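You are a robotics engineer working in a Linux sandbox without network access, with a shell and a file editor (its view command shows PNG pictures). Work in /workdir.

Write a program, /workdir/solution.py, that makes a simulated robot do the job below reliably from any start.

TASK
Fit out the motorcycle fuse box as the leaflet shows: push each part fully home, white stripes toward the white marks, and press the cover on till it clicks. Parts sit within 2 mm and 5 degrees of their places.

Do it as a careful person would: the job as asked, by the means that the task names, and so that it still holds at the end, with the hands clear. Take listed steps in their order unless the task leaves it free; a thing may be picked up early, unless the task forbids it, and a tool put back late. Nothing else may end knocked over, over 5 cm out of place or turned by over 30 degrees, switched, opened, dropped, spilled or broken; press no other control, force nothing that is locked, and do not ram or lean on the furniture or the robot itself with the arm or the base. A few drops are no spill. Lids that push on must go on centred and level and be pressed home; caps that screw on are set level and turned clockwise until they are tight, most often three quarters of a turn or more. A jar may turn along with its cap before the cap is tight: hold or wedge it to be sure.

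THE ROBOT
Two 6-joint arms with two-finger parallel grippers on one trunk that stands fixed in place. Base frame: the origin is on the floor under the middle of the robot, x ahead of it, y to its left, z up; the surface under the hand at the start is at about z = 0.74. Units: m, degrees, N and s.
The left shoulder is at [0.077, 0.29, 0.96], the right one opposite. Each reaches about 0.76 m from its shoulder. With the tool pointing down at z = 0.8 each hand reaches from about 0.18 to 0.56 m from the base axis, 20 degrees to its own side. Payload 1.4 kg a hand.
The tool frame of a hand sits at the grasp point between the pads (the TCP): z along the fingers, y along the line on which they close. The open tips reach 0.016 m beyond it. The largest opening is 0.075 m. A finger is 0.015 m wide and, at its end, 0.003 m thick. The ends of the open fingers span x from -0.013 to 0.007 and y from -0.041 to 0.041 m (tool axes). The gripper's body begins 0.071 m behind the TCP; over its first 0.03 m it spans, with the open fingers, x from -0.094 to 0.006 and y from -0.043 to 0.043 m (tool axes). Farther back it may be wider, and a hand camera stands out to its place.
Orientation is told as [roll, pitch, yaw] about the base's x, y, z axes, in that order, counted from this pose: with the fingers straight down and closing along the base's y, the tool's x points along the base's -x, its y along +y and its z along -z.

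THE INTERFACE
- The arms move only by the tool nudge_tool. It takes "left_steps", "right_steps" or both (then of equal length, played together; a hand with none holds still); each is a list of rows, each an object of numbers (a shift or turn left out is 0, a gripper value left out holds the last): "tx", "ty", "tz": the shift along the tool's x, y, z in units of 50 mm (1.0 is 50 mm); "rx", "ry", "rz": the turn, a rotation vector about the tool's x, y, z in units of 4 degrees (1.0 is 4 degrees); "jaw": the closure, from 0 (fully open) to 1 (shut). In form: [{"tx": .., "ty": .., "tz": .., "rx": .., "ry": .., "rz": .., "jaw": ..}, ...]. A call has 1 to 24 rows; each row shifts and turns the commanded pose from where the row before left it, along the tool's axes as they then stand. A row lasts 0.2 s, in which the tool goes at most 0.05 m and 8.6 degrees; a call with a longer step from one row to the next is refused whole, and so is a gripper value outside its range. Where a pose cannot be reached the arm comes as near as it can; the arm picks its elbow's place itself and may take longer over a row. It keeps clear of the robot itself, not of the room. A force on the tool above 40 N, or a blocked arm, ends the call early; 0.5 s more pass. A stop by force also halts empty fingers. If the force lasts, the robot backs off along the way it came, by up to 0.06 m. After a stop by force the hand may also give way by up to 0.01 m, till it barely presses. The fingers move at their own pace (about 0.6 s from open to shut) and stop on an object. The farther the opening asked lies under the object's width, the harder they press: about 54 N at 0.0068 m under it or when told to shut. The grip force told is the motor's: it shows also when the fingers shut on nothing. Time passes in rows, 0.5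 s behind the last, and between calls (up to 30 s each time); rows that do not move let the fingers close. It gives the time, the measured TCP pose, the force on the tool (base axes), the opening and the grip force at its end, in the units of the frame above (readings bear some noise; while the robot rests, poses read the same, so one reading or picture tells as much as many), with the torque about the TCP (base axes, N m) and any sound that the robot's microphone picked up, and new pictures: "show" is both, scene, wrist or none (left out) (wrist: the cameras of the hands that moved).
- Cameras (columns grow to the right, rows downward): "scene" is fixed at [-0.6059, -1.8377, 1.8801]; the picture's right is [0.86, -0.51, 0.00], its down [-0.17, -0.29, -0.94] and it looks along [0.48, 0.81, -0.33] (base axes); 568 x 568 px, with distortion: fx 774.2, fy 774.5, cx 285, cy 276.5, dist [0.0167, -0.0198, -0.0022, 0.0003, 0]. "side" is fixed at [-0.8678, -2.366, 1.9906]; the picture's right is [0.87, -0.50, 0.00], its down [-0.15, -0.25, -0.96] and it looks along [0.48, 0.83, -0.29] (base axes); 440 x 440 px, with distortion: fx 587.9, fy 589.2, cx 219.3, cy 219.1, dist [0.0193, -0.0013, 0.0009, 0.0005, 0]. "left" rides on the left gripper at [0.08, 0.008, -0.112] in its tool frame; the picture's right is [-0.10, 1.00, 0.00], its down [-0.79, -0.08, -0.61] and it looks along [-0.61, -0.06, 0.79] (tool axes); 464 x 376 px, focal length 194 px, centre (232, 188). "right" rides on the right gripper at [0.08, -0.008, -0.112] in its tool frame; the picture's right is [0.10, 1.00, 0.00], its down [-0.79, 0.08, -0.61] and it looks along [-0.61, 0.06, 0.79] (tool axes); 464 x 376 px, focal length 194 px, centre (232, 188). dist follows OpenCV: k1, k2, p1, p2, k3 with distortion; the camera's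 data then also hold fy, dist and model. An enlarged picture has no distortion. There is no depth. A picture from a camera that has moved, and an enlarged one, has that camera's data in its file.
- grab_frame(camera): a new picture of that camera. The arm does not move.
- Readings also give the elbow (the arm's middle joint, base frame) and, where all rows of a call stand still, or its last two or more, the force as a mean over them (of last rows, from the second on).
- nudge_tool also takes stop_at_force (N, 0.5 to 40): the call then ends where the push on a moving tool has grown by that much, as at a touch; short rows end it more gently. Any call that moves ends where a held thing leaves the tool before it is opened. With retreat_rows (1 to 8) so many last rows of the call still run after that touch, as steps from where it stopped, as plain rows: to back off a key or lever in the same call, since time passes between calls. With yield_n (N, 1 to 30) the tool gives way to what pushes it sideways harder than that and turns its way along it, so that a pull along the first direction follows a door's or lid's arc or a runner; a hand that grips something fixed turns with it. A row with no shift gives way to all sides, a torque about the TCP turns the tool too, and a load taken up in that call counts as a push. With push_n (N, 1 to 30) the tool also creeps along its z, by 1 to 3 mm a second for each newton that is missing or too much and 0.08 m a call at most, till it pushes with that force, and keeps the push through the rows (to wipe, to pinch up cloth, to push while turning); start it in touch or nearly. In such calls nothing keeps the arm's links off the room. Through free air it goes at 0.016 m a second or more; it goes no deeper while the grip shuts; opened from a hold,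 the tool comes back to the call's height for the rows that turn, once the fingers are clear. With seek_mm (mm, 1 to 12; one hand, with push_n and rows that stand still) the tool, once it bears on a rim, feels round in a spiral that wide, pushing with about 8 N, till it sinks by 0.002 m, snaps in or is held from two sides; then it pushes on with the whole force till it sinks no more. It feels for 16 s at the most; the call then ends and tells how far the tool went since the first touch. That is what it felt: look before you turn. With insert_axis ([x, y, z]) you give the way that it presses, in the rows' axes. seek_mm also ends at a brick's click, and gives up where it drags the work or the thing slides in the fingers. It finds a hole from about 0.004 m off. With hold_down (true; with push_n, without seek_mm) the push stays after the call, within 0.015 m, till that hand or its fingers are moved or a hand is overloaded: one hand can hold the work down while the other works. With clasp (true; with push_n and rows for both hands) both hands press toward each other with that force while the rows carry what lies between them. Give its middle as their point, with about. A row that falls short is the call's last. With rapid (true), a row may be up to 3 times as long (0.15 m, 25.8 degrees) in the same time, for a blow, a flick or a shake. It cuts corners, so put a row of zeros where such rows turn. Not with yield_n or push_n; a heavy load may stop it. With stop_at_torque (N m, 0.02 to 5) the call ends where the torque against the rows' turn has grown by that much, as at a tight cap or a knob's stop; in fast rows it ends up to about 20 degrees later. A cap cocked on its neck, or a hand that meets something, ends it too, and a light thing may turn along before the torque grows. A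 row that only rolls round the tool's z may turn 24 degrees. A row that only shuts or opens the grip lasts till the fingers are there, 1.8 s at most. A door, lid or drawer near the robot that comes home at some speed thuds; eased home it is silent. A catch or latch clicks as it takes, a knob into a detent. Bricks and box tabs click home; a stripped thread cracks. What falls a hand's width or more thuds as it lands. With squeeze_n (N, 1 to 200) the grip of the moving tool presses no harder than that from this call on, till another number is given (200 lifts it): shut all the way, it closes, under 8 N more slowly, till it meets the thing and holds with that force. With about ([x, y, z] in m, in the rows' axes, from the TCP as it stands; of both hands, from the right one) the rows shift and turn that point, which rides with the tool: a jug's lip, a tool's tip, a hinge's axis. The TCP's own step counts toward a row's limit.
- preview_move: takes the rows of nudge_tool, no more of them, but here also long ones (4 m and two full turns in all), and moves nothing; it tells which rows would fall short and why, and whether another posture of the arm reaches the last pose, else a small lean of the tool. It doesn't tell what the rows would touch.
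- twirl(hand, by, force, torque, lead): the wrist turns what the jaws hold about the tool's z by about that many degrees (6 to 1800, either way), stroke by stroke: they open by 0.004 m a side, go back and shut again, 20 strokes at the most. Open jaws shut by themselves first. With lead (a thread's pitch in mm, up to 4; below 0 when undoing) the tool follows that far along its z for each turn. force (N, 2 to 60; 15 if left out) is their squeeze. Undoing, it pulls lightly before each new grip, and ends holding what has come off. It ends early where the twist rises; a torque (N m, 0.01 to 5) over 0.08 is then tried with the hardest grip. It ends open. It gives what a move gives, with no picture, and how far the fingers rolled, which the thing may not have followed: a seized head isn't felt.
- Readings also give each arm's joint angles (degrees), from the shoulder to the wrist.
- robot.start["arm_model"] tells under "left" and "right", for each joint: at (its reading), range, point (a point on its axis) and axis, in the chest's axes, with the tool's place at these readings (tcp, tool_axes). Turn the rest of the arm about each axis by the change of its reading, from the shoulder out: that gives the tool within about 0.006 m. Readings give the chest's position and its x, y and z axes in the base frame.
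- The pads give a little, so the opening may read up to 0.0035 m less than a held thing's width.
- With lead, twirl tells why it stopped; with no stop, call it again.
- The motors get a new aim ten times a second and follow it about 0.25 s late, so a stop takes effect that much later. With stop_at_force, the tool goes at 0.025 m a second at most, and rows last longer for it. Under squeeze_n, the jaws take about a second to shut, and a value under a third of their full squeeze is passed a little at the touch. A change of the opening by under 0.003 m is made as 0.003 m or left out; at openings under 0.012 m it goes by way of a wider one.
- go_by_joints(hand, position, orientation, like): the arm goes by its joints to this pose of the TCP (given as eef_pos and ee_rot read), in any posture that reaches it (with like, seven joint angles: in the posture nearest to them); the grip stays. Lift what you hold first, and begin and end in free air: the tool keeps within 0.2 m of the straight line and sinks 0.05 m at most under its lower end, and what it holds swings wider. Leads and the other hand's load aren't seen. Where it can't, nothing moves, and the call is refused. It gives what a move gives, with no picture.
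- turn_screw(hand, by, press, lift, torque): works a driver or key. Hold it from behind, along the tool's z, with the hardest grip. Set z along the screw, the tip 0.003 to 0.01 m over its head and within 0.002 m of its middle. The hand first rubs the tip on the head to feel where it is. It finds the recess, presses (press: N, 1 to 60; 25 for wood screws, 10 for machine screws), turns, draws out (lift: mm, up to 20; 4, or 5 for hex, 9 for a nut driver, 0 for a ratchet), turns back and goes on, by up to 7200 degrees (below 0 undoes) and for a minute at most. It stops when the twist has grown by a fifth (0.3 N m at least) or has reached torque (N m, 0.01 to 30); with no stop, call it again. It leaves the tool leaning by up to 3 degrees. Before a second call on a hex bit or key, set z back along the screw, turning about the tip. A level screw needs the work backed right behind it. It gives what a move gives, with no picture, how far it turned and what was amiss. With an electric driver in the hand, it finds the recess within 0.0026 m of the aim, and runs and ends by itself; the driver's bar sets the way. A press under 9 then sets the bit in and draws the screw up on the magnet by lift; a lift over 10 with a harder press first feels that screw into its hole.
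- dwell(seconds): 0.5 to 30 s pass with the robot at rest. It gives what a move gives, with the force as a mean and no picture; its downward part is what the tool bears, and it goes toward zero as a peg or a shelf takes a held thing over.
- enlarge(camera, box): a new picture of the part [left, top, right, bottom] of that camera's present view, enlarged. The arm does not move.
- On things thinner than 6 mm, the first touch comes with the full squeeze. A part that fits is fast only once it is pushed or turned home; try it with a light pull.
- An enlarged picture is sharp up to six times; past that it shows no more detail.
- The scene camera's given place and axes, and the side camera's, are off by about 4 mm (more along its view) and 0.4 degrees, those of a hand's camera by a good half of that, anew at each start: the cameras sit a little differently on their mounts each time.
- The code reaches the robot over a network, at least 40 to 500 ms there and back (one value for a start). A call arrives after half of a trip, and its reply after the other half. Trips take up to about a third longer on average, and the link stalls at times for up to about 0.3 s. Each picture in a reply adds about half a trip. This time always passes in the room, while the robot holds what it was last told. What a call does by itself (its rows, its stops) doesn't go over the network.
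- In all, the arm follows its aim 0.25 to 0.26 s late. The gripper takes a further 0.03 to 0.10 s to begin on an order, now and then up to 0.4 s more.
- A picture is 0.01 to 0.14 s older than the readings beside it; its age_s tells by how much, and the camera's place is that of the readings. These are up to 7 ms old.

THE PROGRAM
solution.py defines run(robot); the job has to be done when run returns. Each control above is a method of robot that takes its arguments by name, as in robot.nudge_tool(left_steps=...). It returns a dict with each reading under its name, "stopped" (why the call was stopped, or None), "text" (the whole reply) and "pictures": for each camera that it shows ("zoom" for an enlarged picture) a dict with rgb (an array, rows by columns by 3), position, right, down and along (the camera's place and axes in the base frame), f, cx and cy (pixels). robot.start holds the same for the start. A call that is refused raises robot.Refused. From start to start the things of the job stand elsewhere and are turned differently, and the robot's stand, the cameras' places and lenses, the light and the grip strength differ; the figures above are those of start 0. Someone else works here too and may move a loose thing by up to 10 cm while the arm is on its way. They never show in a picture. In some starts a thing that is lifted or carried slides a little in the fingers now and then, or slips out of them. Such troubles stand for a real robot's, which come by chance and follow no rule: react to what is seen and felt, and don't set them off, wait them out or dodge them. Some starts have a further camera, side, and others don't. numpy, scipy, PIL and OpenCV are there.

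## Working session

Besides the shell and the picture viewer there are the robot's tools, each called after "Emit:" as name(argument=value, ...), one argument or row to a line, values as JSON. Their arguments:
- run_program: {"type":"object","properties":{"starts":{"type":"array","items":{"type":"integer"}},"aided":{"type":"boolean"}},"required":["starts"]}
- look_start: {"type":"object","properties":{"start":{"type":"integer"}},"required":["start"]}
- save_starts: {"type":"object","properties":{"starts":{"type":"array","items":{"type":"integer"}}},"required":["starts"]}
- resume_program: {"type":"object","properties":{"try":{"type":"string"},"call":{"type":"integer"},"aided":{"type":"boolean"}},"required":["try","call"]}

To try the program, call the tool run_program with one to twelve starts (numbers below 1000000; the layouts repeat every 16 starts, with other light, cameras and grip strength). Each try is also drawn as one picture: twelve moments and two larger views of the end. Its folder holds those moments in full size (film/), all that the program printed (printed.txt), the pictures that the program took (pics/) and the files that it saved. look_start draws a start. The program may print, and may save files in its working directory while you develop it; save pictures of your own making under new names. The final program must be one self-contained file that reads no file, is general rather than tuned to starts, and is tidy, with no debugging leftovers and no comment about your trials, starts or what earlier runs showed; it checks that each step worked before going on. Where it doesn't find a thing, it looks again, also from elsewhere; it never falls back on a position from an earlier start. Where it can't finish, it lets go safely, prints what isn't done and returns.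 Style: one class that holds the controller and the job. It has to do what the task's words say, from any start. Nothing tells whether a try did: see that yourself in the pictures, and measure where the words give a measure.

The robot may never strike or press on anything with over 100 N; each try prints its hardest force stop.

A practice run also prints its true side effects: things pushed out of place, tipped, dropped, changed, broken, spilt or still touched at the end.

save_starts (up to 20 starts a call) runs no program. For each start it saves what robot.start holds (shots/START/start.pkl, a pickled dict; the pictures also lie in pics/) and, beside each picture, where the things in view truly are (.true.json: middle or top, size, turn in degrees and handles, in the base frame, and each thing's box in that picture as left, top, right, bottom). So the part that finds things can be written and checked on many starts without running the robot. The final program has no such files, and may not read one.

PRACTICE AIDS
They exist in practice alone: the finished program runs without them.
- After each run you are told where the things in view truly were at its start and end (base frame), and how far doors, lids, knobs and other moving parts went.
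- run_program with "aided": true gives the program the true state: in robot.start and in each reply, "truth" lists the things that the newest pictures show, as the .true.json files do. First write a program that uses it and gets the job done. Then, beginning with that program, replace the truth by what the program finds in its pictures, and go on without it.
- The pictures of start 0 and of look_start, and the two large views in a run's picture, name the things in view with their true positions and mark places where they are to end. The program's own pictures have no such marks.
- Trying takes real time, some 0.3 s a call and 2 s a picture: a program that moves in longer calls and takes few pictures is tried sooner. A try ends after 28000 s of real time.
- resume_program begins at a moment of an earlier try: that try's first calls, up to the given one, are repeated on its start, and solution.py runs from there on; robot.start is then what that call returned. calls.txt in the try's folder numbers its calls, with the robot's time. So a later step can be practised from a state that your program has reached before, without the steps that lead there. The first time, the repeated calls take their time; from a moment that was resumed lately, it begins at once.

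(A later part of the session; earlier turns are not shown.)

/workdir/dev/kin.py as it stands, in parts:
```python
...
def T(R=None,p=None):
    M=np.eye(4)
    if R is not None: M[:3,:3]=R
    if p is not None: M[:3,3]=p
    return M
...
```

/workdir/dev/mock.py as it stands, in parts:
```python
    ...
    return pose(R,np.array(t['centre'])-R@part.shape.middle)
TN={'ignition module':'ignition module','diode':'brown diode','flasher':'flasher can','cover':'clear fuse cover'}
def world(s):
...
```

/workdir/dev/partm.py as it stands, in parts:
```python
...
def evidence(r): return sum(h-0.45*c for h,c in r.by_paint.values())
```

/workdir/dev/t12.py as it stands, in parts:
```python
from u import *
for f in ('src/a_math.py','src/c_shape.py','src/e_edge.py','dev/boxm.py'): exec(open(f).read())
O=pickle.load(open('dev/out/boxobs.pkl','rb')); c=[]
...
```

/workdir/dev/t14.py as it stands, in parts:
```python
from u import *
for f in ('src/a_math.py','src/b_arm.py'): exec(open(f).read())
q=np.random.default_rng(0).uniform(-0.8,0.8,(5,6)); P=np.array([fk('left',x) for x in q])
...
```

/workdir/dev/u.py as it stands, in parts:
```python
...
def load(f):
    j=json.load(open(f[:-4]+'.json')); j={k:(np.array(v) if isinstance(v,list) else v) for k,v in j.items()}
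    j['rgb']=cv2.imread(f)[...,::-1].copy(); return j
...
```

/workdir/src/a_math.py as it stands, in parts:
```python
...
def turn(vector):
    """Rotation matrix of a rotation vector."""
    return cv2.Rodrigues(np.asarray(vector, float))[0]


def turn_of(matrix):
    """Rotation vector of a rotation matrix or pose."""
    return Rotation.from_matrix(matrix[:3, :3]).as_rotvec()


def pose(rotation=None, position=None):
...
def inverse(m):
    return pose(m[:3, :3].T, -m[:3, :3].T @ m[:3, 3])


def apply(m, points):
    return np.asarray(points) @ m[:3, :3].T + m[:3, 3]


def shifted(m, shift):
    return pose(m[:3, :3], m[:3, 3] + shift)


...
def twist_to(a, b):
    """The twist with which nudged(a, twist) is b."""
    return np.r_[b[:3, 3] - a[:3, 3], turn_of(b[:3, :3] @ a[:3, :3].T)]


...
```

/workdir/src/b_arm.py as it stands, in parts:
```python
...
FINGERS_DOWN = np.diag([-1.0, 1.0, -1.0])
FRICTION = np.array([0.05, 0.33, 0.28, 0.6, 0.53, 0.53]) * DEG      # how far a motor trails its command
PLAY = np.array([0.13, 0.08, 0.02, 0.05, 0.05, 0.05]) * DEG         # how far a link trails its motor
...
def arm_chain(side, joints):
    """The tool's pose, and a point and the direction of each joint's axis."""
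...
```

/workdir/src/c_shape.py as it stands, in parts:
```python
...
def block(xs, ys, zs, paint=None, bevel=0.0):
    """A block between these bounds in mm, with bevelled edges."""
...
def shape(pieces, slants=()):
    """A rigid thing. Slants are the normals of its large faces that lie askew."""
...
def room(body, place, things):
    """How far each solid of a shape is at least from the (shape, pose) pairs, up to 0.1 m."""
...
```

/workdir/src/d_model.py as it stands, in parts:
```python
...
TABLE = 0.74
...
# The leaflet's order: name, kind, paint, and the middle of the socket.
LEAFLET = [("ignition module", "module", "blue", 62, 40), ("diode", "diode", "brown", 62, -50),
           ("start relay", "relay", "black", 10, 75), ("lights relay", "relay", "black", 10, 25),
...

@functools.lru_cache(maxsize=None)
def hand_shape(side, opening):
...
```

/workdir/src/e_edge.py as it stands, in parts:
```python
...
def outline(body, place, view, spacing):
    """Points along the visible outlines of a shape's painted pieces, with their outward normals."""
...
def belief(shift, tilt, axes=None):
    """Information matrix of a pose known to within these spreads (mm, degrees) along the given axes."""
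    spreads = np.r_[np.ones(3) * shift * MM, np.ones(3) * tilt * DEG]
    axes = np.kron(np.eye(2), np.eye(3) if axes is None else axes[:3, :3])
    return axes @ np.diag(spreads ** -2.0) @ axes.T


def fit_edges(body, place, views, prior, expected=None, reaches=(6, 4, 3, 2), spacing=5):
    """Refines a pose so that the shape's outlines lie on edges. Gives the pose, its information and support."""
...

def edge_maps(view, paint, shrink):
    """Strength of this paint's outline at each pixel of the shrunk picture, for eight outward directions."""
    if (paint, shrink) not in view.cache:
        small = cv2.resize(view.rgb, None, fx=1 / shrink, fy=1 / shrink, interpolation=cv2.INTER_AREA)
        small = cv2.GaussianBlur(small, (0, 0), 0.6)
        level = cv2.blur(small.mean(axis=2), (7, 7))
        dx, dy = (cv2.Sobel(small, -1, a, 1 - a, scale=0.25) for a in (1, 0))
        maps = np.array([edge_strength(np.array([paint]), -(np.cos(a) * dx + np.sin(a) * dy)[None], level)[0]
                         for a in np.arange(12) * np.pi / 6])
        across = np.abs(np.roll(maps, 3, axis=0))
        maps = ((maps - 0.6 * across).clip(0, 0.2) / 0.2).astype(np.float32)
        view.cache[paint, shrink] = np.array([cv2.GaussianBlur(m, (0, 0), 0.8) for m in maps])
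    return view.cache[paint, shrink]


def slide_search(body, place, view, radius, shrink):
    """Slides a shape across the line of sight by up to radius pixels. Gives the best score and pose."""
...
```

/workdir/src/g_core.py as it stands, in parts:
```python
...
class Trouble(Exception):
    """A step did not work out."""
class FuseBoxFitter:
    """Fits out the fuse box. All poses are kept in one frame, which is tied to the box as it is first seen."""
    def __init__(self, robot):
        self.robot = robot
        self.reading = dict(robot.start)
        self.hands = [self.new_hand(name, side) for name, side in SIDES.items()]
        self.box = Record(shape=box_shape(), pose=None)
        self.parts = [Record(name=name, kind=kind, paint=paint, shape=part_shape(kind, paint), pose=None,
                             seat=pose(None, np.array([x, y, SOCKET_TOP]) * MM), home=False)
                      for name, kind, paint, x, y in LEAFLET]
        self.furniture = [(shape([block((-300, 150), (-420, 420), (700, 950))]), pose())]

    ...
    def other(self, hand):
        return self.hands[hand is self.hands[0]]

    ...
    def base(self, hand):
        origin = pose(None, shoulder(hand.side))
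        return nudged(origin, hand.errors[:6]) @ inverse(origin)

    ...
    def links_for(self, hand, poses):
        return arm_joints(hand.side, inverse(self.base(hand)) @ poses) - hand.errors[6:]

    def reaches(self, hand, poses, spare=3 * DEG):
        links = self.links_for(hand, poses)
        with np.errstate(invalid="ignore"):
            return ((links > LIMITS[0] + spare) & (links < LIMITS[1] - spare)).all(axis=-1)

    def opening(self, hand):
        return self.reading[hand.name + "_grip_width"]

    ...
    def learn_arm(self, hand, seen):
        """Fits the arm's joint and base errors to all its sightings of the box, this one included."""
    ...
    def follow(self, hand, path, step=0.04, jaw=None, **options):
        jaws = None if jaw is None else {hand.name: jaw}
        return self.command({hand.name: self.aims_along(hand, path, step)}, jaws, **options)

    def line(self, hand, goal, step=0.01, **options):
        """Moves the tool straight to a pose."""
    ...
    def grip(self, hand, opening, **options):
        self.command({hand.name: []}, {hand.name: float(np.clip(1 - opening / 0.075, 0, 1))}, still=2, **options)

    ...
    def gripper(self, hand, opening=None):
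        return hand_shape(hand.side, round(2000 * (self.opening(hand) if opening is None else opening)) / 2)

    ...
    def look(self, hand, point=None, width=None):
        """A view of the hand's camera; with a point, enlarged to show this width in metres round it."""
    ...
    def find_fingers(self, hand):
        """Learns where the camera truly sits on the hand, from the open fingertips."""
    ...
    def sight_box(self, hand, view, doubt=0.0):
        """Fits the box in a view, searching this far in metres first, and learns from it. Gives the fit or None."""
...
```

```bash
cd /workdir && cat > src/h_move.py <<'EOF'

    # ------------------------------------------------------------ keeping clear

    def obstacles(self, hand, *without):
        """What a hand and its load must keep clear of."""
        return self.things(hand, hand.load, *without) + self.furniture

    def clearance(self, hand, place, things, opening=None):
        return (room(self.gripper(hand, opening), place, things) - HAND_MARGINS).min()

    def forearm(self, hand, links):
        """Points along an arm from its elbow to its wrist."""
        points = apply(self.base(hand), arm_chain(hand.side, links + hand.errors[6:])[1])
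        return np.vstack([np.linspace(points[2], points[3], 6), points[4]])

    def arms_apart(self, hand, links, other_links):
        """How far the two arms' links are from each other and from the opposite hand."""
        arms, least = (self.forearm(hand, links), self.forearm(self.other(hand), other_links)), 1.0
        for own, tool in zip(arms, (self.tool(self.other(hand), other_links), self.tool(hand, links))):
            balls = apply(tool, np.array([(0, 0, -30), (-44, 0, -70), (-44, 0, -140), (80, 0, -120)]) * MM)
            least = min(least, np.linalg.norm(own[:, None] - balls, axis=2).min() - 0.09)
        return min(least, np.linalg.norm(arms[0][:, None] - arms[1], axis=2).min() - 0.09)

    def path_clearance(self, hand, path, things, opening, enough):
        least = 1.0
        for start, end in zip(path, path[1:]):
            for links in np.linspace(start, end, 2 + int(np.abs(end - start) @ [36, 36, 30, 20, 16, 10])):
                tool = self.tool(hand, links)
                least = min(least, self.clearance(hand, tool, things, opening),
                            self.arms_apart(hand, links, self.other(hand).links))
                if hand.load:
                    least = min(least, room(hand.load.shape, tool @ hand.grasp, things).min())
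                if least < enough:
                    return least
        return least

    def travel(self, hand, goal, opening=None):
        """Takes a hand through free air to a pose or to joint angles, over the things on the table."""
        start, goal = hand.links, goal if goal.ndim == 1 else self.links_for(hand, goal)
        widest = max(self.opening(hand), opening or 0)
        things = self.obstacles(hand) + [LOW_AIR]
        ends = min(self.path_clearance(hand, [links, links], things, widest, -1) for links in (start, goal))

        def raised(links, height):
            lifted = shifted(self.tool(hand, links), height * EZ)
            if self.reaches(hand, lifted):
                return self.links_for(hand, lifted)
            return links - np.array([0, 1.7, 0, 0, 0, 0]) * height

        routes = [[start, goal]]
        for height in (0.04, 0.09, 0.15):
            first, last = raised(start, height), raised(goal, height)
            routes += [[start, raised((start + goal) / 2, height), goal], [start, first, last, goal]]
        for height in (0.04, 0.12):
            first, last = raised(start, height), raised(goal, height)
            drawn_in = [np.r_[links[0], PARKED[1:4], links[4:]] for links in (start, goal)]
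            routes += [[start, first, np.r_[first[:4], last[4:]], last, goal],
                       [start, first, np.r_[last[:4], first[4:]], last, goal], [start, first, *drawn_in, last, goal]]
        for need in (min(15 * MM, ends - 2 * MM), min(6 * MM, ends - 4 * MM)):
            for route in routes:
                if self.path_clearance(hand, route, things, widest, need) >= need:
                    if self.follow(hand, route[1:], jaw=None if opening is None else jaw_for(opening)):
                        raise Trouble("the arm was stopped on its way")
                    return
        raise Trouble("no free way")

    def park(self, hand):
        self.travel(hand, PARKED * [hand.side, 1, 1, 1, 1, 1])

    def viewpoints(self, hand, point, distances):
        """Reachable tool poses from which the camera sees a point beyond the fingertips."""
        poses = []
        aside = inverse(hand.eye @ pose(turn(24 * DEG * EX)))
        for steep, bearing, roll in itertools.product((10, 25, 40, 55), range(0, 360, 30), range(0, 360, 30)):
            rotation = turn(bearing * DEG * EZ) @ turn((180 - steep) * DEG * EY) @ turn(roll * DEG * EZ)
            poses += [pose(rotation, point - distance * rotation[:, 2]) @ aside for distance in distances]
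        poses = np.array(poses)
        return poses[self.reaches(hand, poses, 8 * DEG)]

    def go_to_first(self, hand, poses, opening=None):
        """Travels to the first of these poses that is free. Tells whether there was one."""
        things = self.obstacles(hand) + [LOW_AIR]
        for place in poses:
            links = self.links_for(hand, place)
            if self.path_clearance(hand, [links, links], things, opening, 0) > 15 * MM:
                self.travel(hand, links, opening)
                return True
        return False

    # ------------------------------------------------------------ finding the box

    def find_box(self, hand):
        for pitch, y, turns in ((25, 0.05, (0,)), (25, 0.2, range(-30, 31, 6)), (10, -0.1, range(-30, 31, 6))):
            self.travel(hand, pose(turn(-pitch * DEG * EY) @ FINGERS_DOWN, (0.36, y * hand.side, 1.0)))
            view = self.look(hand)
            view.blockers = self.things()
            places = [pose(turn(angle * DEG * EZ), (x, y, TABLE)) for angle in turns
                      for x in np.arange(0.46, 0.7, 0.04) for y in np.arange(-0.32, 0.33, 0.04)]
            found = sorted((slide_search(self.box.shape, place, view, 14, 1) for place in places), key=lambda f: -f[0])
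            fit = max((fit_edges(self.box.shape, place, [view], belief(20, 4), reaches=(4, 3, 2, 2), spacing=3)
                       for _, place in found[:8]), key=evidence)
            if fit.support > 0.55 and fit.count > 100:
                heading = np.arctan2(fit.pose[1, 0], fit.pose[0, 0])
                self.box.pose = pose(turn(heading * EZ), (*fit.pose[:2, 3], TABLE))
                self.learn_arm(hand, fit)
                return
        raise Trouble("the fuse box was not found")

    def calibrate(self, hand):
        """Looks at the box from postures that differ widely, to learn the arm's errors."""
        middle, visited, seen = apply(self.box.pose, (0, 0, 0.03)), [hand.links], 0
        for _ in range(12):
            poses = self.viewpoints(hand, middle, (0.22, 0.3))
            poses = poses[poses[:, 2, 3] > TABLE + 0.13]
            novelty = np.linalg.norm(self.links_for(hand, poses)[:, None] - visited, axis=2).min(axis=1)
            if not self.go_to_first(hand, poses[np.argsort(-novelty if seen else novelty)], 0.075):
                break
            visited.append(hand.links)
            seen += bool(self.sight_box(hand, self.look(hand, middle, 0.28), 0.035 if seen < 2 else 0.012))
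            if seen == 6:
                return
        if seen < 3:
            raise Trouble("the fuse box could not be measured")
EOF
cat >> src/b_arm.py <<'EOF'


def jaw_for(opening):
    return float(np.clip(1 - opening / 0.075, 0, 1))
EOF
python3 - <<'EOF'
s=open('src/b_arm.py').read()
s=s.replace("FRICTION = ","PARKED = np.array([35, 5, 5, 70, 0, 0]) * DEG\nFRICTION = ",1)
open('src/b_arm.py','w').write(s)
s=open('src/g_core.py').read()
s=s.replace("float(np.clip(1 - opening / 0.075, 0, 1))","jaw_for(opening)")
s=s.replace("self.furniture = [(shape([block((-300, 150), (-420, 420), (700, 950))]), pose())]","""self.furniture = [(shape([block((-300, 150), (-420, 420), (700, 950))]), pose()),
                          (shape([block((100, 1300), (-900, 900), (-100, -3))]), pose(None, TABLE * EZ))]""")
open('src/g_core.py','w').write(s)
s=open('src/e_edge.py').read()
s=s.replace('''def edge_maps(''','''def evidence(fit):
    """Outline that a fit explains counts for it, and outline that it does not find against it."""
    return sum((hits - 0.45 * count) * (0.3 if paint == "can" else 1) for paint, (hits, count) in fit.by_paint.items())


def edge_maps(''')
open('src/e_edge.py','w').write(s)
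s=open('src/d_model.py').read()
s=s.replace('''@functools.lru_cache''','''LOW_AIR = shape([block((100, 1300), (-900, 900), (-100, 25))]), pose(None, TABLE * EZ)


@functools.lru_cache''')
open('src/d_model.py','w').write(s)
EOF
cat > dev/dbg.py <<'EOF'


# ================= development only
import pickle, time
np.set_printoptions(precision=2,suppress=True,linewidth=220)
def tw(a,b):
    t=twist_to(a,b); return np.r_[t[:3]*1000,t[3:]/DEG].round(1)
_n=[0]
def snap(view,items,tag):
    im=cv2.resize(view.rgb.clip(0,255).astype(np.uint8),None,fx=2,fy=2,interpolation=cv2.INTER_CUBIC); bl=view.blockers
    for (body,place),col in zip(items,[(255,0,0),(0,255,0),(0,255,255),(255,0,255)]*5):
        view.blockers=[b for b in bl if b[0] is not body]; l=outline(body,place,view,2.5)
        if l is not None:
            for u,v in np.round((l.pixels+0.5)*2-0.5).astype(int): im[v:v+2,u:u+2]=col
    view.blockers=bl; _n[0]+=1; cv2.imwrite('d%03d_%s.jpg'%(_n[0],tag.replace(' ','_')),im[...,::-1])
TN={'ignition module':'ignition module','diode':'brown diode','flasher':'flasher can','cover':'clear fuse cover'}
def truth_pose(part,t,roll=-115):
    az=(t['yaw']+{'fuse':180,'relay':180,'flasher':90}.get(part.kind,270))*DEG
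    if part.kind=='cover' or t['tilt']<10: R=turn(EZ*(t['yaw']+90)*DEG)
    else:
        a={'fuse':90,'relay':-90,'flasher':roll}.get(part.kind,0)*DEG; u=np.array([np.cos(a),np.sin(a),0])
        z=np.array([np.cos(az),np.sin(az),0]); R=np.array([EZ,np.cross(z,EZ),z]).T@np.array([u,np.cross(EZ,u),EZ])
    return pose(R,np.array(t['centre'])-R@part.shape.middle)
EOF
cat > dev/e7.py <<'EOF'
def run(robot):
    c=FuseBoxFitter(robot); t0=time.time()
    la=c.learn_arm
    def learn(h,seen):
        before=tw(c.box.pose,seen.pose); la(h,seen); print(h.name,'box',round(seen.support,2),round(seen.count),before,'->',tw(c.tool(h),h.sightings[-1][1]))
    c.learn_arm=learn
    for h in c.hands:
        c.park(h); ok=c.find_fingers(h); print(h.name,'fingers',ok,tw(h.mount,h.eye))
    c.find_box(c.hands[0]); print(c.box.pose[:3,3]*1000,turn_of(c.box.pose)/DEG)
    for h in c.hands:
        c.calibrate(h); print(h.errors[:3]*1000,h.errors[3:]/DEG,c.reading['clock'],time.time()-t0); c.park(h)
    h=c.hands[1]
    try: print(robot.preview_move(right_steps=[{'tz':0.1}])['text'])
    except Exception as e: print(e)
    mid=apply(c.box.pose,(0,0,0.03))
    M=pose(turn(-45*DEG*EY)@FINGERS_DOWN,apply(c.box.pose,(-0.05,-0.02,0.12))); c.travel(h,M); rng=np.random.default_rng(0)
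    for k in range(8):
        M=shifted(M,rng.normal(0,0.002,3)); e=[]
        for i in range(3): c.line(h,M); e.append(tw(c.tool(h),M))
        v=c.look(h,mid,0.2); v.blockers=c.things(c.box); f=fit_edges(c.box.shape,c.box.pose,[v],belief(3,1),reaches=(8,6,4,3,2,2))
        print(*e,'| true',tw(c.box.pose@inverse(f.pose)@c.tool(h),M),round(f.support,2))
    snap(v,[(c.box.shape,f.pose)],'box')
EOF
./mk dev/dbg.py dev/e7.py
```

```text
(no output)
```

Emit:
run_program(
  starts=[0,6],
)

```text
start 0: the program ran to its end; ended at 137 s after 69 calls; force stops 0; side effects: none; picture: runs/011_start0/film.png
truly, at the start (base frame, m): red blade fuse middle [0.584, 0.049, 0.742], turned 146.0 degrees; green blade fuse middle [0.474, 0.023, 0.742], turned 66.0 degrees; blue blade fuse middle [0.535, 0.074, 0.742], turned -63.0 degrees; orange blade fuse middle [0.366, 0.062, 0.742], turned 164.0 degrees; yellow blade fuse middle [0.647, 0.092, 0.742], turned 160.0 degrees; purple blade fuse middle [0.664, -0.16, 0.742], turned -157.0 degrees; black relay middle [0.346, -0.029, 0.754], turned 33.0 degrees; black relay middle [0.414, -0.271, 0.754], turned -54.0 degrees; black relay middle [0.406, -0.381, 0.754], turned 33.0 degrees; flasher can middle [0.519, 0.324, 0.755], turned -34.0 degrees; ignition module middle [0.421, -0.491, 0.752], turned -148.0 degrees; brown diode middle [0.414, 0.222, 0.746], turned 95.0 degrees; clear fuse cover middle [0.35, -0.137, 0.752], turned -13.0 degrees; fuse holder middle [0.535, 0.16, 0.748], turned -90.0 degrees
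truly, at the end (base frame, m): red blade fuse middle [0.584, 0.049, 0.742], turned 146.0 degrees; green blade fuse middle [0.474, 0.023, 0.742], turned 66.0 degrees; blue blade fuse middle [0.535, 0.074, 0.742], turned -63.0 degrees; orange blade fuse middle [0.366, 0.062, 0.742], turned 164.0 degrees; yellow blade fuse middle [0.647, 0.092, 0.742], turned 160.0 degrees; purple blade fuse middle [0.664, -0.16, 0.742], turned -157.0 degrees; black relay middle [0.346, -0.029, 0.754], turned 33.0 degrees; black relay middle [0.414, -0.271, 0.754], turned -54.0 degrees; black relay middle [0.406, -0.381, 0.754], turned 33.0 degrees; flasher can middle [0.519, 0.324, 0.755], turned -34.0 degrees; ignition module middle [0.421, -0.491, 0.752], turned -148.0 degrees; brown diode middle [0.414, 0.222, 0.746], turned 95.0 degrees; clear fuse cover middle [0.35, -0.137, 0.752], turned -13.0 degrees; relay holder middle [0.545, -0.4, 0.748], turned -90.0 degrees; fuse holder middle [0.535, 0.16, 0.748], turned -90.0 degrees; leaflet middle [0.824, 0.012, 0.873], turned -84.0 degrees
ox 0.88 349 [ 0.   0.  -4.6 -0.7  1.7  0. ] -> [-0.3 -0.2 -0.1  0.  -0.1  0. ]
[ 555.14 -107.94  740.  ] [0.   0.   3.26]
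left box 0.91 739 [ -7.6 -10.5   1.   -1.2  -0.3  -0.6] -> [ 0.   0.1 -0.1  0.1  0.   0.1]
left box 0.93 692 [ 3.  -0.4  2.1 -0.5 -0.3 -0.3] -> [-0.6 -0.6 -0.   0.3 -0.   0.2]
left box 0.94 819 [ 1.   2.7  3.5 -0.   0.1  0.2] -> [-0.4 -1.3 -2.   0.  -0.1 -0.2]
left box 0.96 797 [-2.3 -3.   2.3 -0.  -0.2 -0.2] -> [ 1.4  1.6 -1.1  0.   0.2  0.2]
left box 0.93 674 [ 0.3 -2.6  0.8 -0.  -0.   0.3] -> [ 0.4  1.8 -0.5  0.   0.  -0.2]
left box 0.96 749 [ 0.9  1.2 -1.5 -0.1  0.1 -0.1] -> [-0.8 -1.2  1.1  0.1 -0.1  0.1]
[-27.68 -18.91   4.88] [ 0.16  0.05  0.    2.91  0.54  0.15 -2.12  0.74  3.21] 44.0 40.39297270774841
right box 0.97 792 [ -5.6 -11.7  -0.6   0.5   1.3  -4.5] -> [ 0. -0. -0. -0.  0.  0.]
right box 0.97 787 [-0.7  0.4 -1.2 -0.4  0.4 -0.1] -> [ 0.1 -0.  -0.  -0.  -0.1  0. ]
right box 0.94 974 [-0.7 -1.1 -0.1  0.1  0.4  0.3] -> [-0.1  1.  -0.1 -0.  -0.2 -0.2]
right box 0.94 746 [ 0.3  1.6 -0.9 -0.1  0.  -0.1] -> [-0.3 -1.5  0.3  0.1 -0.   0.1]
right box 0.91 970 [-1.1  0.8 -0.9 -0.2  0.2  0.2] -> [ 0.3 -1.   0.2  0.1 -0.1 -0.1]
right box 0.89 704 [-0.4 -0.1 -1.   0.  -0.2  0.2] -> [ 0.6  0.1  0.8 -0.   0.2 -0.1]
[  9.54 -13.53  -0.95] [-0.11 -0.14  0.    3.07  0.12 -0.3  -0.62 -0.06 -1.49] 85.2 72.20305633544922
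every row is in reach
[-1.  -0.2 -1.8 -0.2  0.4  0.1] [ 0.2 -1.5 -1.4 -0.1  0.2 -0.1] [ 0.6 -0.7  0.2  0.  -0.  -0.1] | true [ 0.5 -0.6 -0.4  0.1 -0.3 -0.3] 0.93
[ 0.7 -0.3  0.8 -0.1 -0.2 -0. ] [-0.5  0.1 -1.4 -0.1  0.1 -0.1] [ 0.1  0.6 -0.8  0.2  0.2  0. ] | true [-0.2  1.  -1.5  0.2  0.  -0.1] 0.93
[-1.2 -0.4 -0.2 -0.   0.2  0.1] [ 1.5  0.2  0.9  0.  -0.2 -0.1] [ 1.1  0.3  0.4  0.  -0.2 -0.1] | true [ 0.8  0.9 -0.1  0.  -0.4 -0.2] 0.93
[ 0.7  1.2  0.8  0.3 -0.1  0.1] [-0.4  0.5 -0.6  0.1  0.1  0.2] [ 0.2 -0.5  0.4 -0.2  0.1 -0.1] | true [-0.3  0.  -0.6 -0.2 -0.  -0.3] 0.92
[ 1.   0.5  0.4  0.  -0.2 -0.2] [ 0.1 -0.7 -0.7 -0.1  0.2  0.1] [-1.4 -0.6 -1.2 -0.   0.2  0.1] | true [-1.6 -0.5 -1.7  0.   0.  -0.2] 0.93
[ 1.2  0.3  0.9  0.2 -0.3 -0.1] [ 0.8  0.   0.4  0.1 -0.1 -0.1] [-0.8 -0.8 -0.7 -0.2  0.4 -0.1] | true [-1.  -0.8 -1.4 -0.2  0.2 -0.3] 0.92
[-1.2  0.6 -1.5 -0.   0.1 -0.1] [ 0.6  1.6  1.3  0.1 -0.3  0. ] [-0.3  0.4 -0.1  0.1  0.1  0.4] | true [-0.7  0.1 -1.1  0.1  0.   0.2] 0.93
[ 0.5  0.5  0.5  0.2 -0.  -0.2] [-1.6 -0.6 -1.4 -0.   0.3 -0.2] [ 1.8  1.   2.2  0.2 -0.3 -0. ] | true [ 2.   1.2  2.1  0.2 -0.6 -0.3] 0.92

start 6: the program ran to its end; ended at 146 s after 71 calls; force stops 0; side effects: none; picture: runs/011_start6/film.png
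truly, at the start (base frame, m): red blade fuse middle [0.368, 0.273, 0.742], turned 74.0 degrees; green blade fuse middle [0.418, 0.151, 0.742], turned -67.0 degrees; blue blade fuse middle [0.417, 0.037, 0.742], turned 89.0 degrees; orange blade fuse middle [0.656, 0.168, 0.742], turned 66.0 degrees; yellow blade fuse middle [0.487, 0.314, 0.742], turned 163.0 degrees; purple blade fuse middle [0.641, 0.1, 0.742], turned 51.0 degrees; black relay middle [0.372, -0.279, 0.754], turned -149.0 degrees; black relay middle [0.727, -0.274, 0.754], turned -38.0 degrees; black relay middle [0.493, -0.234, 0.754], turned -65.0 degrees; flasher can middle [0.695, 0.07, 0.755], turned 86.0 degrees; ignition module middle [0.541, -0.215, 0.754], turned 112.0 degrees; brown diode middle [0.527, 0.098, 0.746], turned -169.0 degrees; clear fuse cover middle [0.322, -0.076, 0.752], turned 43.0 degrees; fuse holder middle [0.535, 0.21, 0.748], turned -90.0 degrees; relay holder middle [0.545, -0.35, 0.748], turned -90.0 degrees
truly, at the end (base frame, m): red blade fuse middle [0.368, 0.273, 0.742], turned 74.0 degrees; green blade fuse middle [0.418, 0.151, 0.742], turned -67.0 degrees; blue blade fuse middle [0.417, 0.037, 0.742], turned 89.0 degrees; orange blade fuse middle [0.656, 0.168, 0.742], turned 66.0 degrees; yellow blade fuse middle [0.487, 0.314, 0.742], turned 163.0 degrees; purple blade fuse middle [0.641, 0.1, 0.742], turned 51.0 degrees; black relay middle [0.372, -0.279, 0.754], turned -149.0 degrees; black relay middle [0.727, -0.274, 0.754], turned -38.0 degrees; black relay middle [0.493, -0.234, 0.754], turned -65.0 degrees; flasher can middle [0.695, 0.07, 0.755], turned 86.0 degrees; ignition module middle [0.541, -0.215, 0.754], turned 112.0 degrees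; brown diode middle [0.527, 0.098, 0.746], turned -169.0 degrees; clear fuse cover middle [0.322, -0.076, 0.752], turned 43.0 degrees; relay holder middle [0.545, -0.35, 0.748], turned -90.0 degrees; fuse holder middle [0.535, 0.21, 0.748], turned -90.0 degrees; leaflet middle [0.833, 0.086, 0.873], turned -89.0 degrees
1.6  0.1 -0.  -0. ]
left box 0.85 382 [ 0.   0.  -2.8  0.4  1.4 -0. ] -> [-0.2  0.1 -0.2 -0.  -0.1 -0. ]
[542.62 -70.24 740.  ] [ 0.   0.  -1.5]
left box 0.92 750 [ 2.1 -1.5  1.8 -0.3 -0.   0.1] -> [-0.1  0.  -0.1  0.1  0.  -0.1]
left box 0.94 685 [ 0.8  1.4  3.8 -0.3 -1.  -0. ] -> [-0.2 -0.6  0.3  0.2  0.2  0. ]
left box 0.95 880 [-0.6  0.8 -0.6 -0.3  0.9 -0.2] -> [-0.9 -1.3 -1.1  0.2 -0.6  0.2]
left box 0.9 787 [-0.7  2.2 -4.6  0.5 -0.6 -0.3] -> [ 0.5 -0.2  0.5 -0.2  0.3  0.2]
left box 0.91 724 [-0.1 -0.3 -1.4 -0.4 -0.3 -0.2] -> [ 0.5 -0.7  1.8  0.3  0.2  0.2]
left box 0.9 660 [ 0.   0.5  0.3 -0.2  0.1  0.4] -> [-0.  -0.1 -0.3  0.1 -0.1 -0.3]
[-5.68  9.82  4.03] [ 0.21 -0.48 -0.   -1.27  1.16 -0.06 -1.14  0.81 -1.34] 47.7 44.25930118560791
right box 0.94 760 [-2.  -1.7 -7.6  0.4  3.4  1.3] -> [-0.  0. -0. -0. -0. -0.]
right box 0.94 804 [-0.1  1.8  1.9  1.   0.   0.3] -> [-0.6  0.  -0.7 -0.2 -0.2 -0.1]
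right box 0.86 658 [ 1.5  1.7  0.6 -0.1  0.  -0.2] -> [-0.6 -1.7 -0.7  0.1  0.   0.1]
right box 0.86 665 [ 0.2 -1.5 -2.5 -0.1 -0.1  0.3] -> [-0.2  0.5  0.8  0.   0.1 -0.2]
right box 0.92 801 [ 0.1 -2.6  4.   0.2  0.8 -0.1] -> [-0.   2.8 -3.4 -0.2 -0.6  0.1]
right box 0.9 905 [ 2.4  3.9  3.6  0.  -0.2  0.2] -> [-1.4 -3.  -2.5 -0.   0.2 -0.2]
[-27.57  15.84  -0.02] [-0.2  -0.28 -0.   -1.46 -0.15  0.38 -3.12 -1.01 -0.48] 93.9 80.4763822555542
every row is in reach
[ 1.  -1.2  2.5  0.1 -0.2 -0.1] [-0.1  1.1 -1.3  0.   0.1  0.1] [-0.2  0.8 -1.5 -0.   0.1  0.1] | true [-0.5  2.1 -2.7  0.1 -0.2 -0.2] 0.89
[-0.5 -0.5 -1.4 -0.1  0.2  0.1] [ 0.8 -0.3  0.7 -0.  -0.  -0.4] [ 0.3  0.1  0.8  0.1 -0.1 -0.1] | true [ 0.3  1.   0.3  0.1 -0.5 -0.4] 0.89
[-0.4  0.   0.8  0.1 -0.1  0. ] [ 1.2 -0.3  0.4  0.1 -0.1  0. ] [-0.2 -0.6 -0.6 -0.1  0.1  0. ] | true [-0.6  0.3 -1.6 -0.1 -0.  -0.3] 0.89
[ 1.5  0.1 -0.4 -0.1 -0.1 -0.1] [-0.8 -0.3 -2.6 -0.2  0.3 -0.1] [-0.4  0.2 -0.1  0.   0.  -0. ] | true [-0.7  1.3 -0.8  0.1 -0.2 -0.3] 0.89
[ 2.7 -0.1  1.4  0.3 -0.6 -0.1] [ 1.5 -0.5  0.8  0.1 -0.2 -0. ] [-2.5  0.  -1.9 -0.2  0.6  0.1] | true [-3.2  1.3 -3.3 -0.2  0.4 -0.2] 0.9
[ 0.7  0.5 -0.2  0.1  0.1 -0. ] [ 0.9  0.2 -0.  -0.   0.  -0.1] [-0.3 -0.4 -0.9 -0.  -0.  -0. ] | true [-0.7  1.4 -1.6  0.1 -0.3 -0.1] 0.9
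[ 0.4 -1.5 -0.4 -0.2 -0.   0. ] [ 1.5  0.9  2.2  0.2 -0.2 -0.2] [ 0.4  0.2  0.7  0.  -0.1  0. ] | true [ 0.5  1.6  0.5  0.1 -0.5 -0.3] 0.9
[ 0.7  0.2 -1.1 -0.1 -0.1  0.2] [-0.7 -0.1 -1.1  0.1  0.2 -0.2] [ 0.1 -0.1  0.5 -0.1 -0.1  0.1] | true [-0.2  1.1 -0.1 -0.  -0.4 -0.1] 0.9
```

```bash
cd /workdir && wc -l src/*.py dev/*.py && cat src/a_math.py src/b_arm.py
```

```text
   74 src/a_math.py
   73 src/b_arm.py
   90 src/c_shape.py
  102 src/d_model.py
  199 src/e_edge.py
   43 src/f_grasp.py
  226 src/g_core.py
  123 src/h_move.py
   26 dev/ba.py
   41 dev/base.py
   32 dev/boxm.py
   23 dev/dbg.py
   24 dev/e1.py
   20 dev/e2.py
   16 dev/e3.py
   38 dev/e4.py
   36 dev/e5.py
   33 dev/e6.py
   22 dev/e7.py
   43 dev/kin.py
   12 dev/mo.py
   27 dev/mock.py
   17 dev/mont.py
   30 dev/partm.py
   17 dev/t1.py
   13 dev/t10.py
   26 dev/t11.py
   11 dev/t12.py
    9 dev/t13.py
    6 dev/t14.py
   19 dev/t15.py
   37 dev/t16.py
    4 dev/t2.py
   49 dev/t3.py
   17 dev/t4.py
   37 dev/t5.py
    5 dev/t6.py
   15 dev/t7.py
   19 dev/t8.py
   11 dev/t9.py
   22 dev/u.py
 1687 total
import functools
import itertools
from types import SimpleNamespace as Record

import cv2
import numpy as np
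from scipy.spatial import ConvexHull
from scipy.spatial.transform import Rotation

MM = 0.001
DEG = np.pi / 180
EX, EY, EZ = np.eye(3)


# ---------------------------------------------------------------- poses

def turn(vector):
    """Rotation matrix of a rotation vector."""
    return cv2.Rodrigues(np.asarray(vector, float))[0]


def turn_of(matrix):
    """Rotation vector of a rotation matrix or pose."""
    return Rotation.from_matrix(matrix[:3, :3]).as_rotvec()


def pose(rotation=None, position=None):
    out = np.eye(4)
    if rotation is not None:
        out[:3, :3] = rotation
    if position is not None:
        out[:3, 3] = position
    return out


def inverse(m):
    return pose(m[:3, :3].T, -m[:3, :3].T @ m[:3, 3])


def apply(m, points):
    return np.asarray(points) @ m[:3, :3].T + m[:3, 3]


def shifted(m, shift):
    return pose(m[:3, :3], m[:3, 3] + shift)


def nudged(m, twist):
    """The pose shifted by twist[:3] and turned about its own origin by twist[3:]."""
    return pose(turn(twist[3:]) @ m[:3, :3], m[:3, 3] + twist[:3])


def twist_to(a, b):
    """The twist with which nudged(a, twist) is b."""
    return np.r_[b[:3, 3] - a[:3, 3], turn_of(b[:3, :3] @ a[:3, :3].T)]


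def apart(a, b):
    """Distance and angle between two poses."""
    twist = twist_to(a, b)
    return np.linalg.norm(twist[:3]), np.linalg.norm(twist[3:])


def unit(vector):
    vector = np.asarray(vector, float)
    return vector / (np.linalg.norm(vector, axis=-1, keepdims=True) + 1e-12)


def frame(y_axis, z_axis):
    """Rotation matrix with these y and z axes."""
    z_axis = unit(z_axis)
    x_axis = unit(np.cross(y_axis, z_axis))
    return np.array([x_axis, np.cross(z_axis, x_axis), z_axis]).T



# ---------------------------------------------------------------- the arms

SIDES = {"left": 1, "right": -1}
LIMITS = np.array([[-148, -88, -58, -88, -88, -118], [148, 118, 85, 88, 88, 118]]) * DEG
LINKS = [((0, 0, 0), EZ), ((0.02, 0, 0), EY), ((0, 0, 0.264), EY), ((0.245, 0, 0.06), EY),
         ((0.074, 0, 0), EZ), ((0, 0, 0), EX)]
FLANGE = pose(np.array([[0, 0, 1], [0, 1, 0], [-1, 0, 0]]), (0.1663, 0, -0.044))
FINGERS_DOWN = np.diag([-1.0, 1.0, -1.0])
PARKED = np.array([35, 5, 5, 70, 0, 0]) * DEG
FRICTION = np.array([0.05, 0.33, 0.28, 0.6, 0.53, 0.53]) * DEG      # how far a motor trails its command
PLAY = np.array([0.13, 0.08, 0.02, 0.05, 0.05, 0.05]) * DEG         # how far a link trails its motor


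def shoulder(side):
    return np.array([0.06, 0.3 * side, 0.96])


def arm_chain(side, joints):
    """The tool's pose, and a point and the direction of each joint's axis."""
    rotation, point, points, axes = np.eye(3), shoulder(side), [], []
    for (offset, axis), angle in zip(LINKS, joints):
        point = point + rotation @ offset
        points.append(point)
        axes.append(rotation @ axis)
        rotation = rotation @ turn(axis * angle)
    return pose(rotation, point) @ FLANGE, np.array(points), np.array(axes)


def arm_pose(side, joints):
    return arm_chain(side, joints)[0]


def arm_joints(side, poses):
    """Joint angles, elbow up, for one tool pose or a stack of them; not-a-number where the arm is too short."""
    x, y, z, place = (np.moveaxis(poses[..., :3, k], -1, 0) for k in range(4))
    wrist = ((place - 0.1663 * z - 0.044 * x).T - shoulder(side)).T
    swing = np.arctan2(wrist[1], wrist[0])
    cos, sin = np.cos(swing), np.sin(swing)
    pitch = np.arctan2(-z[2], cos * z[0] + sin * z[1])
    yaw = np.arcsin(np.clip(cos * z[1] - sin * z[0], -1, 1))
    normal = np.array([cos * np.sin(pitch), sin * np.sin(pitch), np.cos(pitch)])
    roll = np.arctan2((normal * y).sum(axis=0), -(normal * x).sum(axis=0))
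    out = np.hypot(wrist[0], wrist[1]) - 0.02 - 0.074 * np.cos(pitch)
    up = wrist[2] + 0.074 * np.sin(pitch)
    upper, fore = 0.264, np.hypot(0.245, 0.06)
    bend = (out ** 2 + up ** 2 - upper ** 2 - fore ** 2) / (2 * upper * fore)
    bend = np.where(np.abs(bend) <= 1, np.arccos(np.clip(bend, -1, 1)), np.nan)
    lean = np.arctan2(out, up) - np.arctan2(fore * np.sin(bend), upper + fore * np.cos(bend))
    elbow = bend - np.arctan2(0.245, 0.06)
    return np.stack([swing, lean, elbow, pitch - lean - elbow, yaw, roll], axis=-1)


def read_pose(reading, name):
    angles = Rotation.from_euler("xyz", reading[name + "_ee_rot"], degrees=True)
    return pose(angles.as_matrix() @ FINGERS_DOWN, reading[name + "_eef_pos"])


def camera_pose(picture):
    axes = np.array([picture["right"], picture["down"], picture["along"]]).T
    return pose(Rotation.from_matrix(axes).as_matrix(), picture["position"])


def rows_between(a, b):
    """The row of nudge_tool that takes the commanded pose from a to b."""
    step = inverse(a) @ b
    values = np.r_[step[:3, 3] / 0.05, turn_of(step) / (4 * DEG)]
    return dict(zip(("tx", "ty", "tz", "rx", "ry", "rz"), map(float, values)))


def jaw_for(opening):
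    return float(np.clip(1 - opening / 0.075, 0, 1))
```

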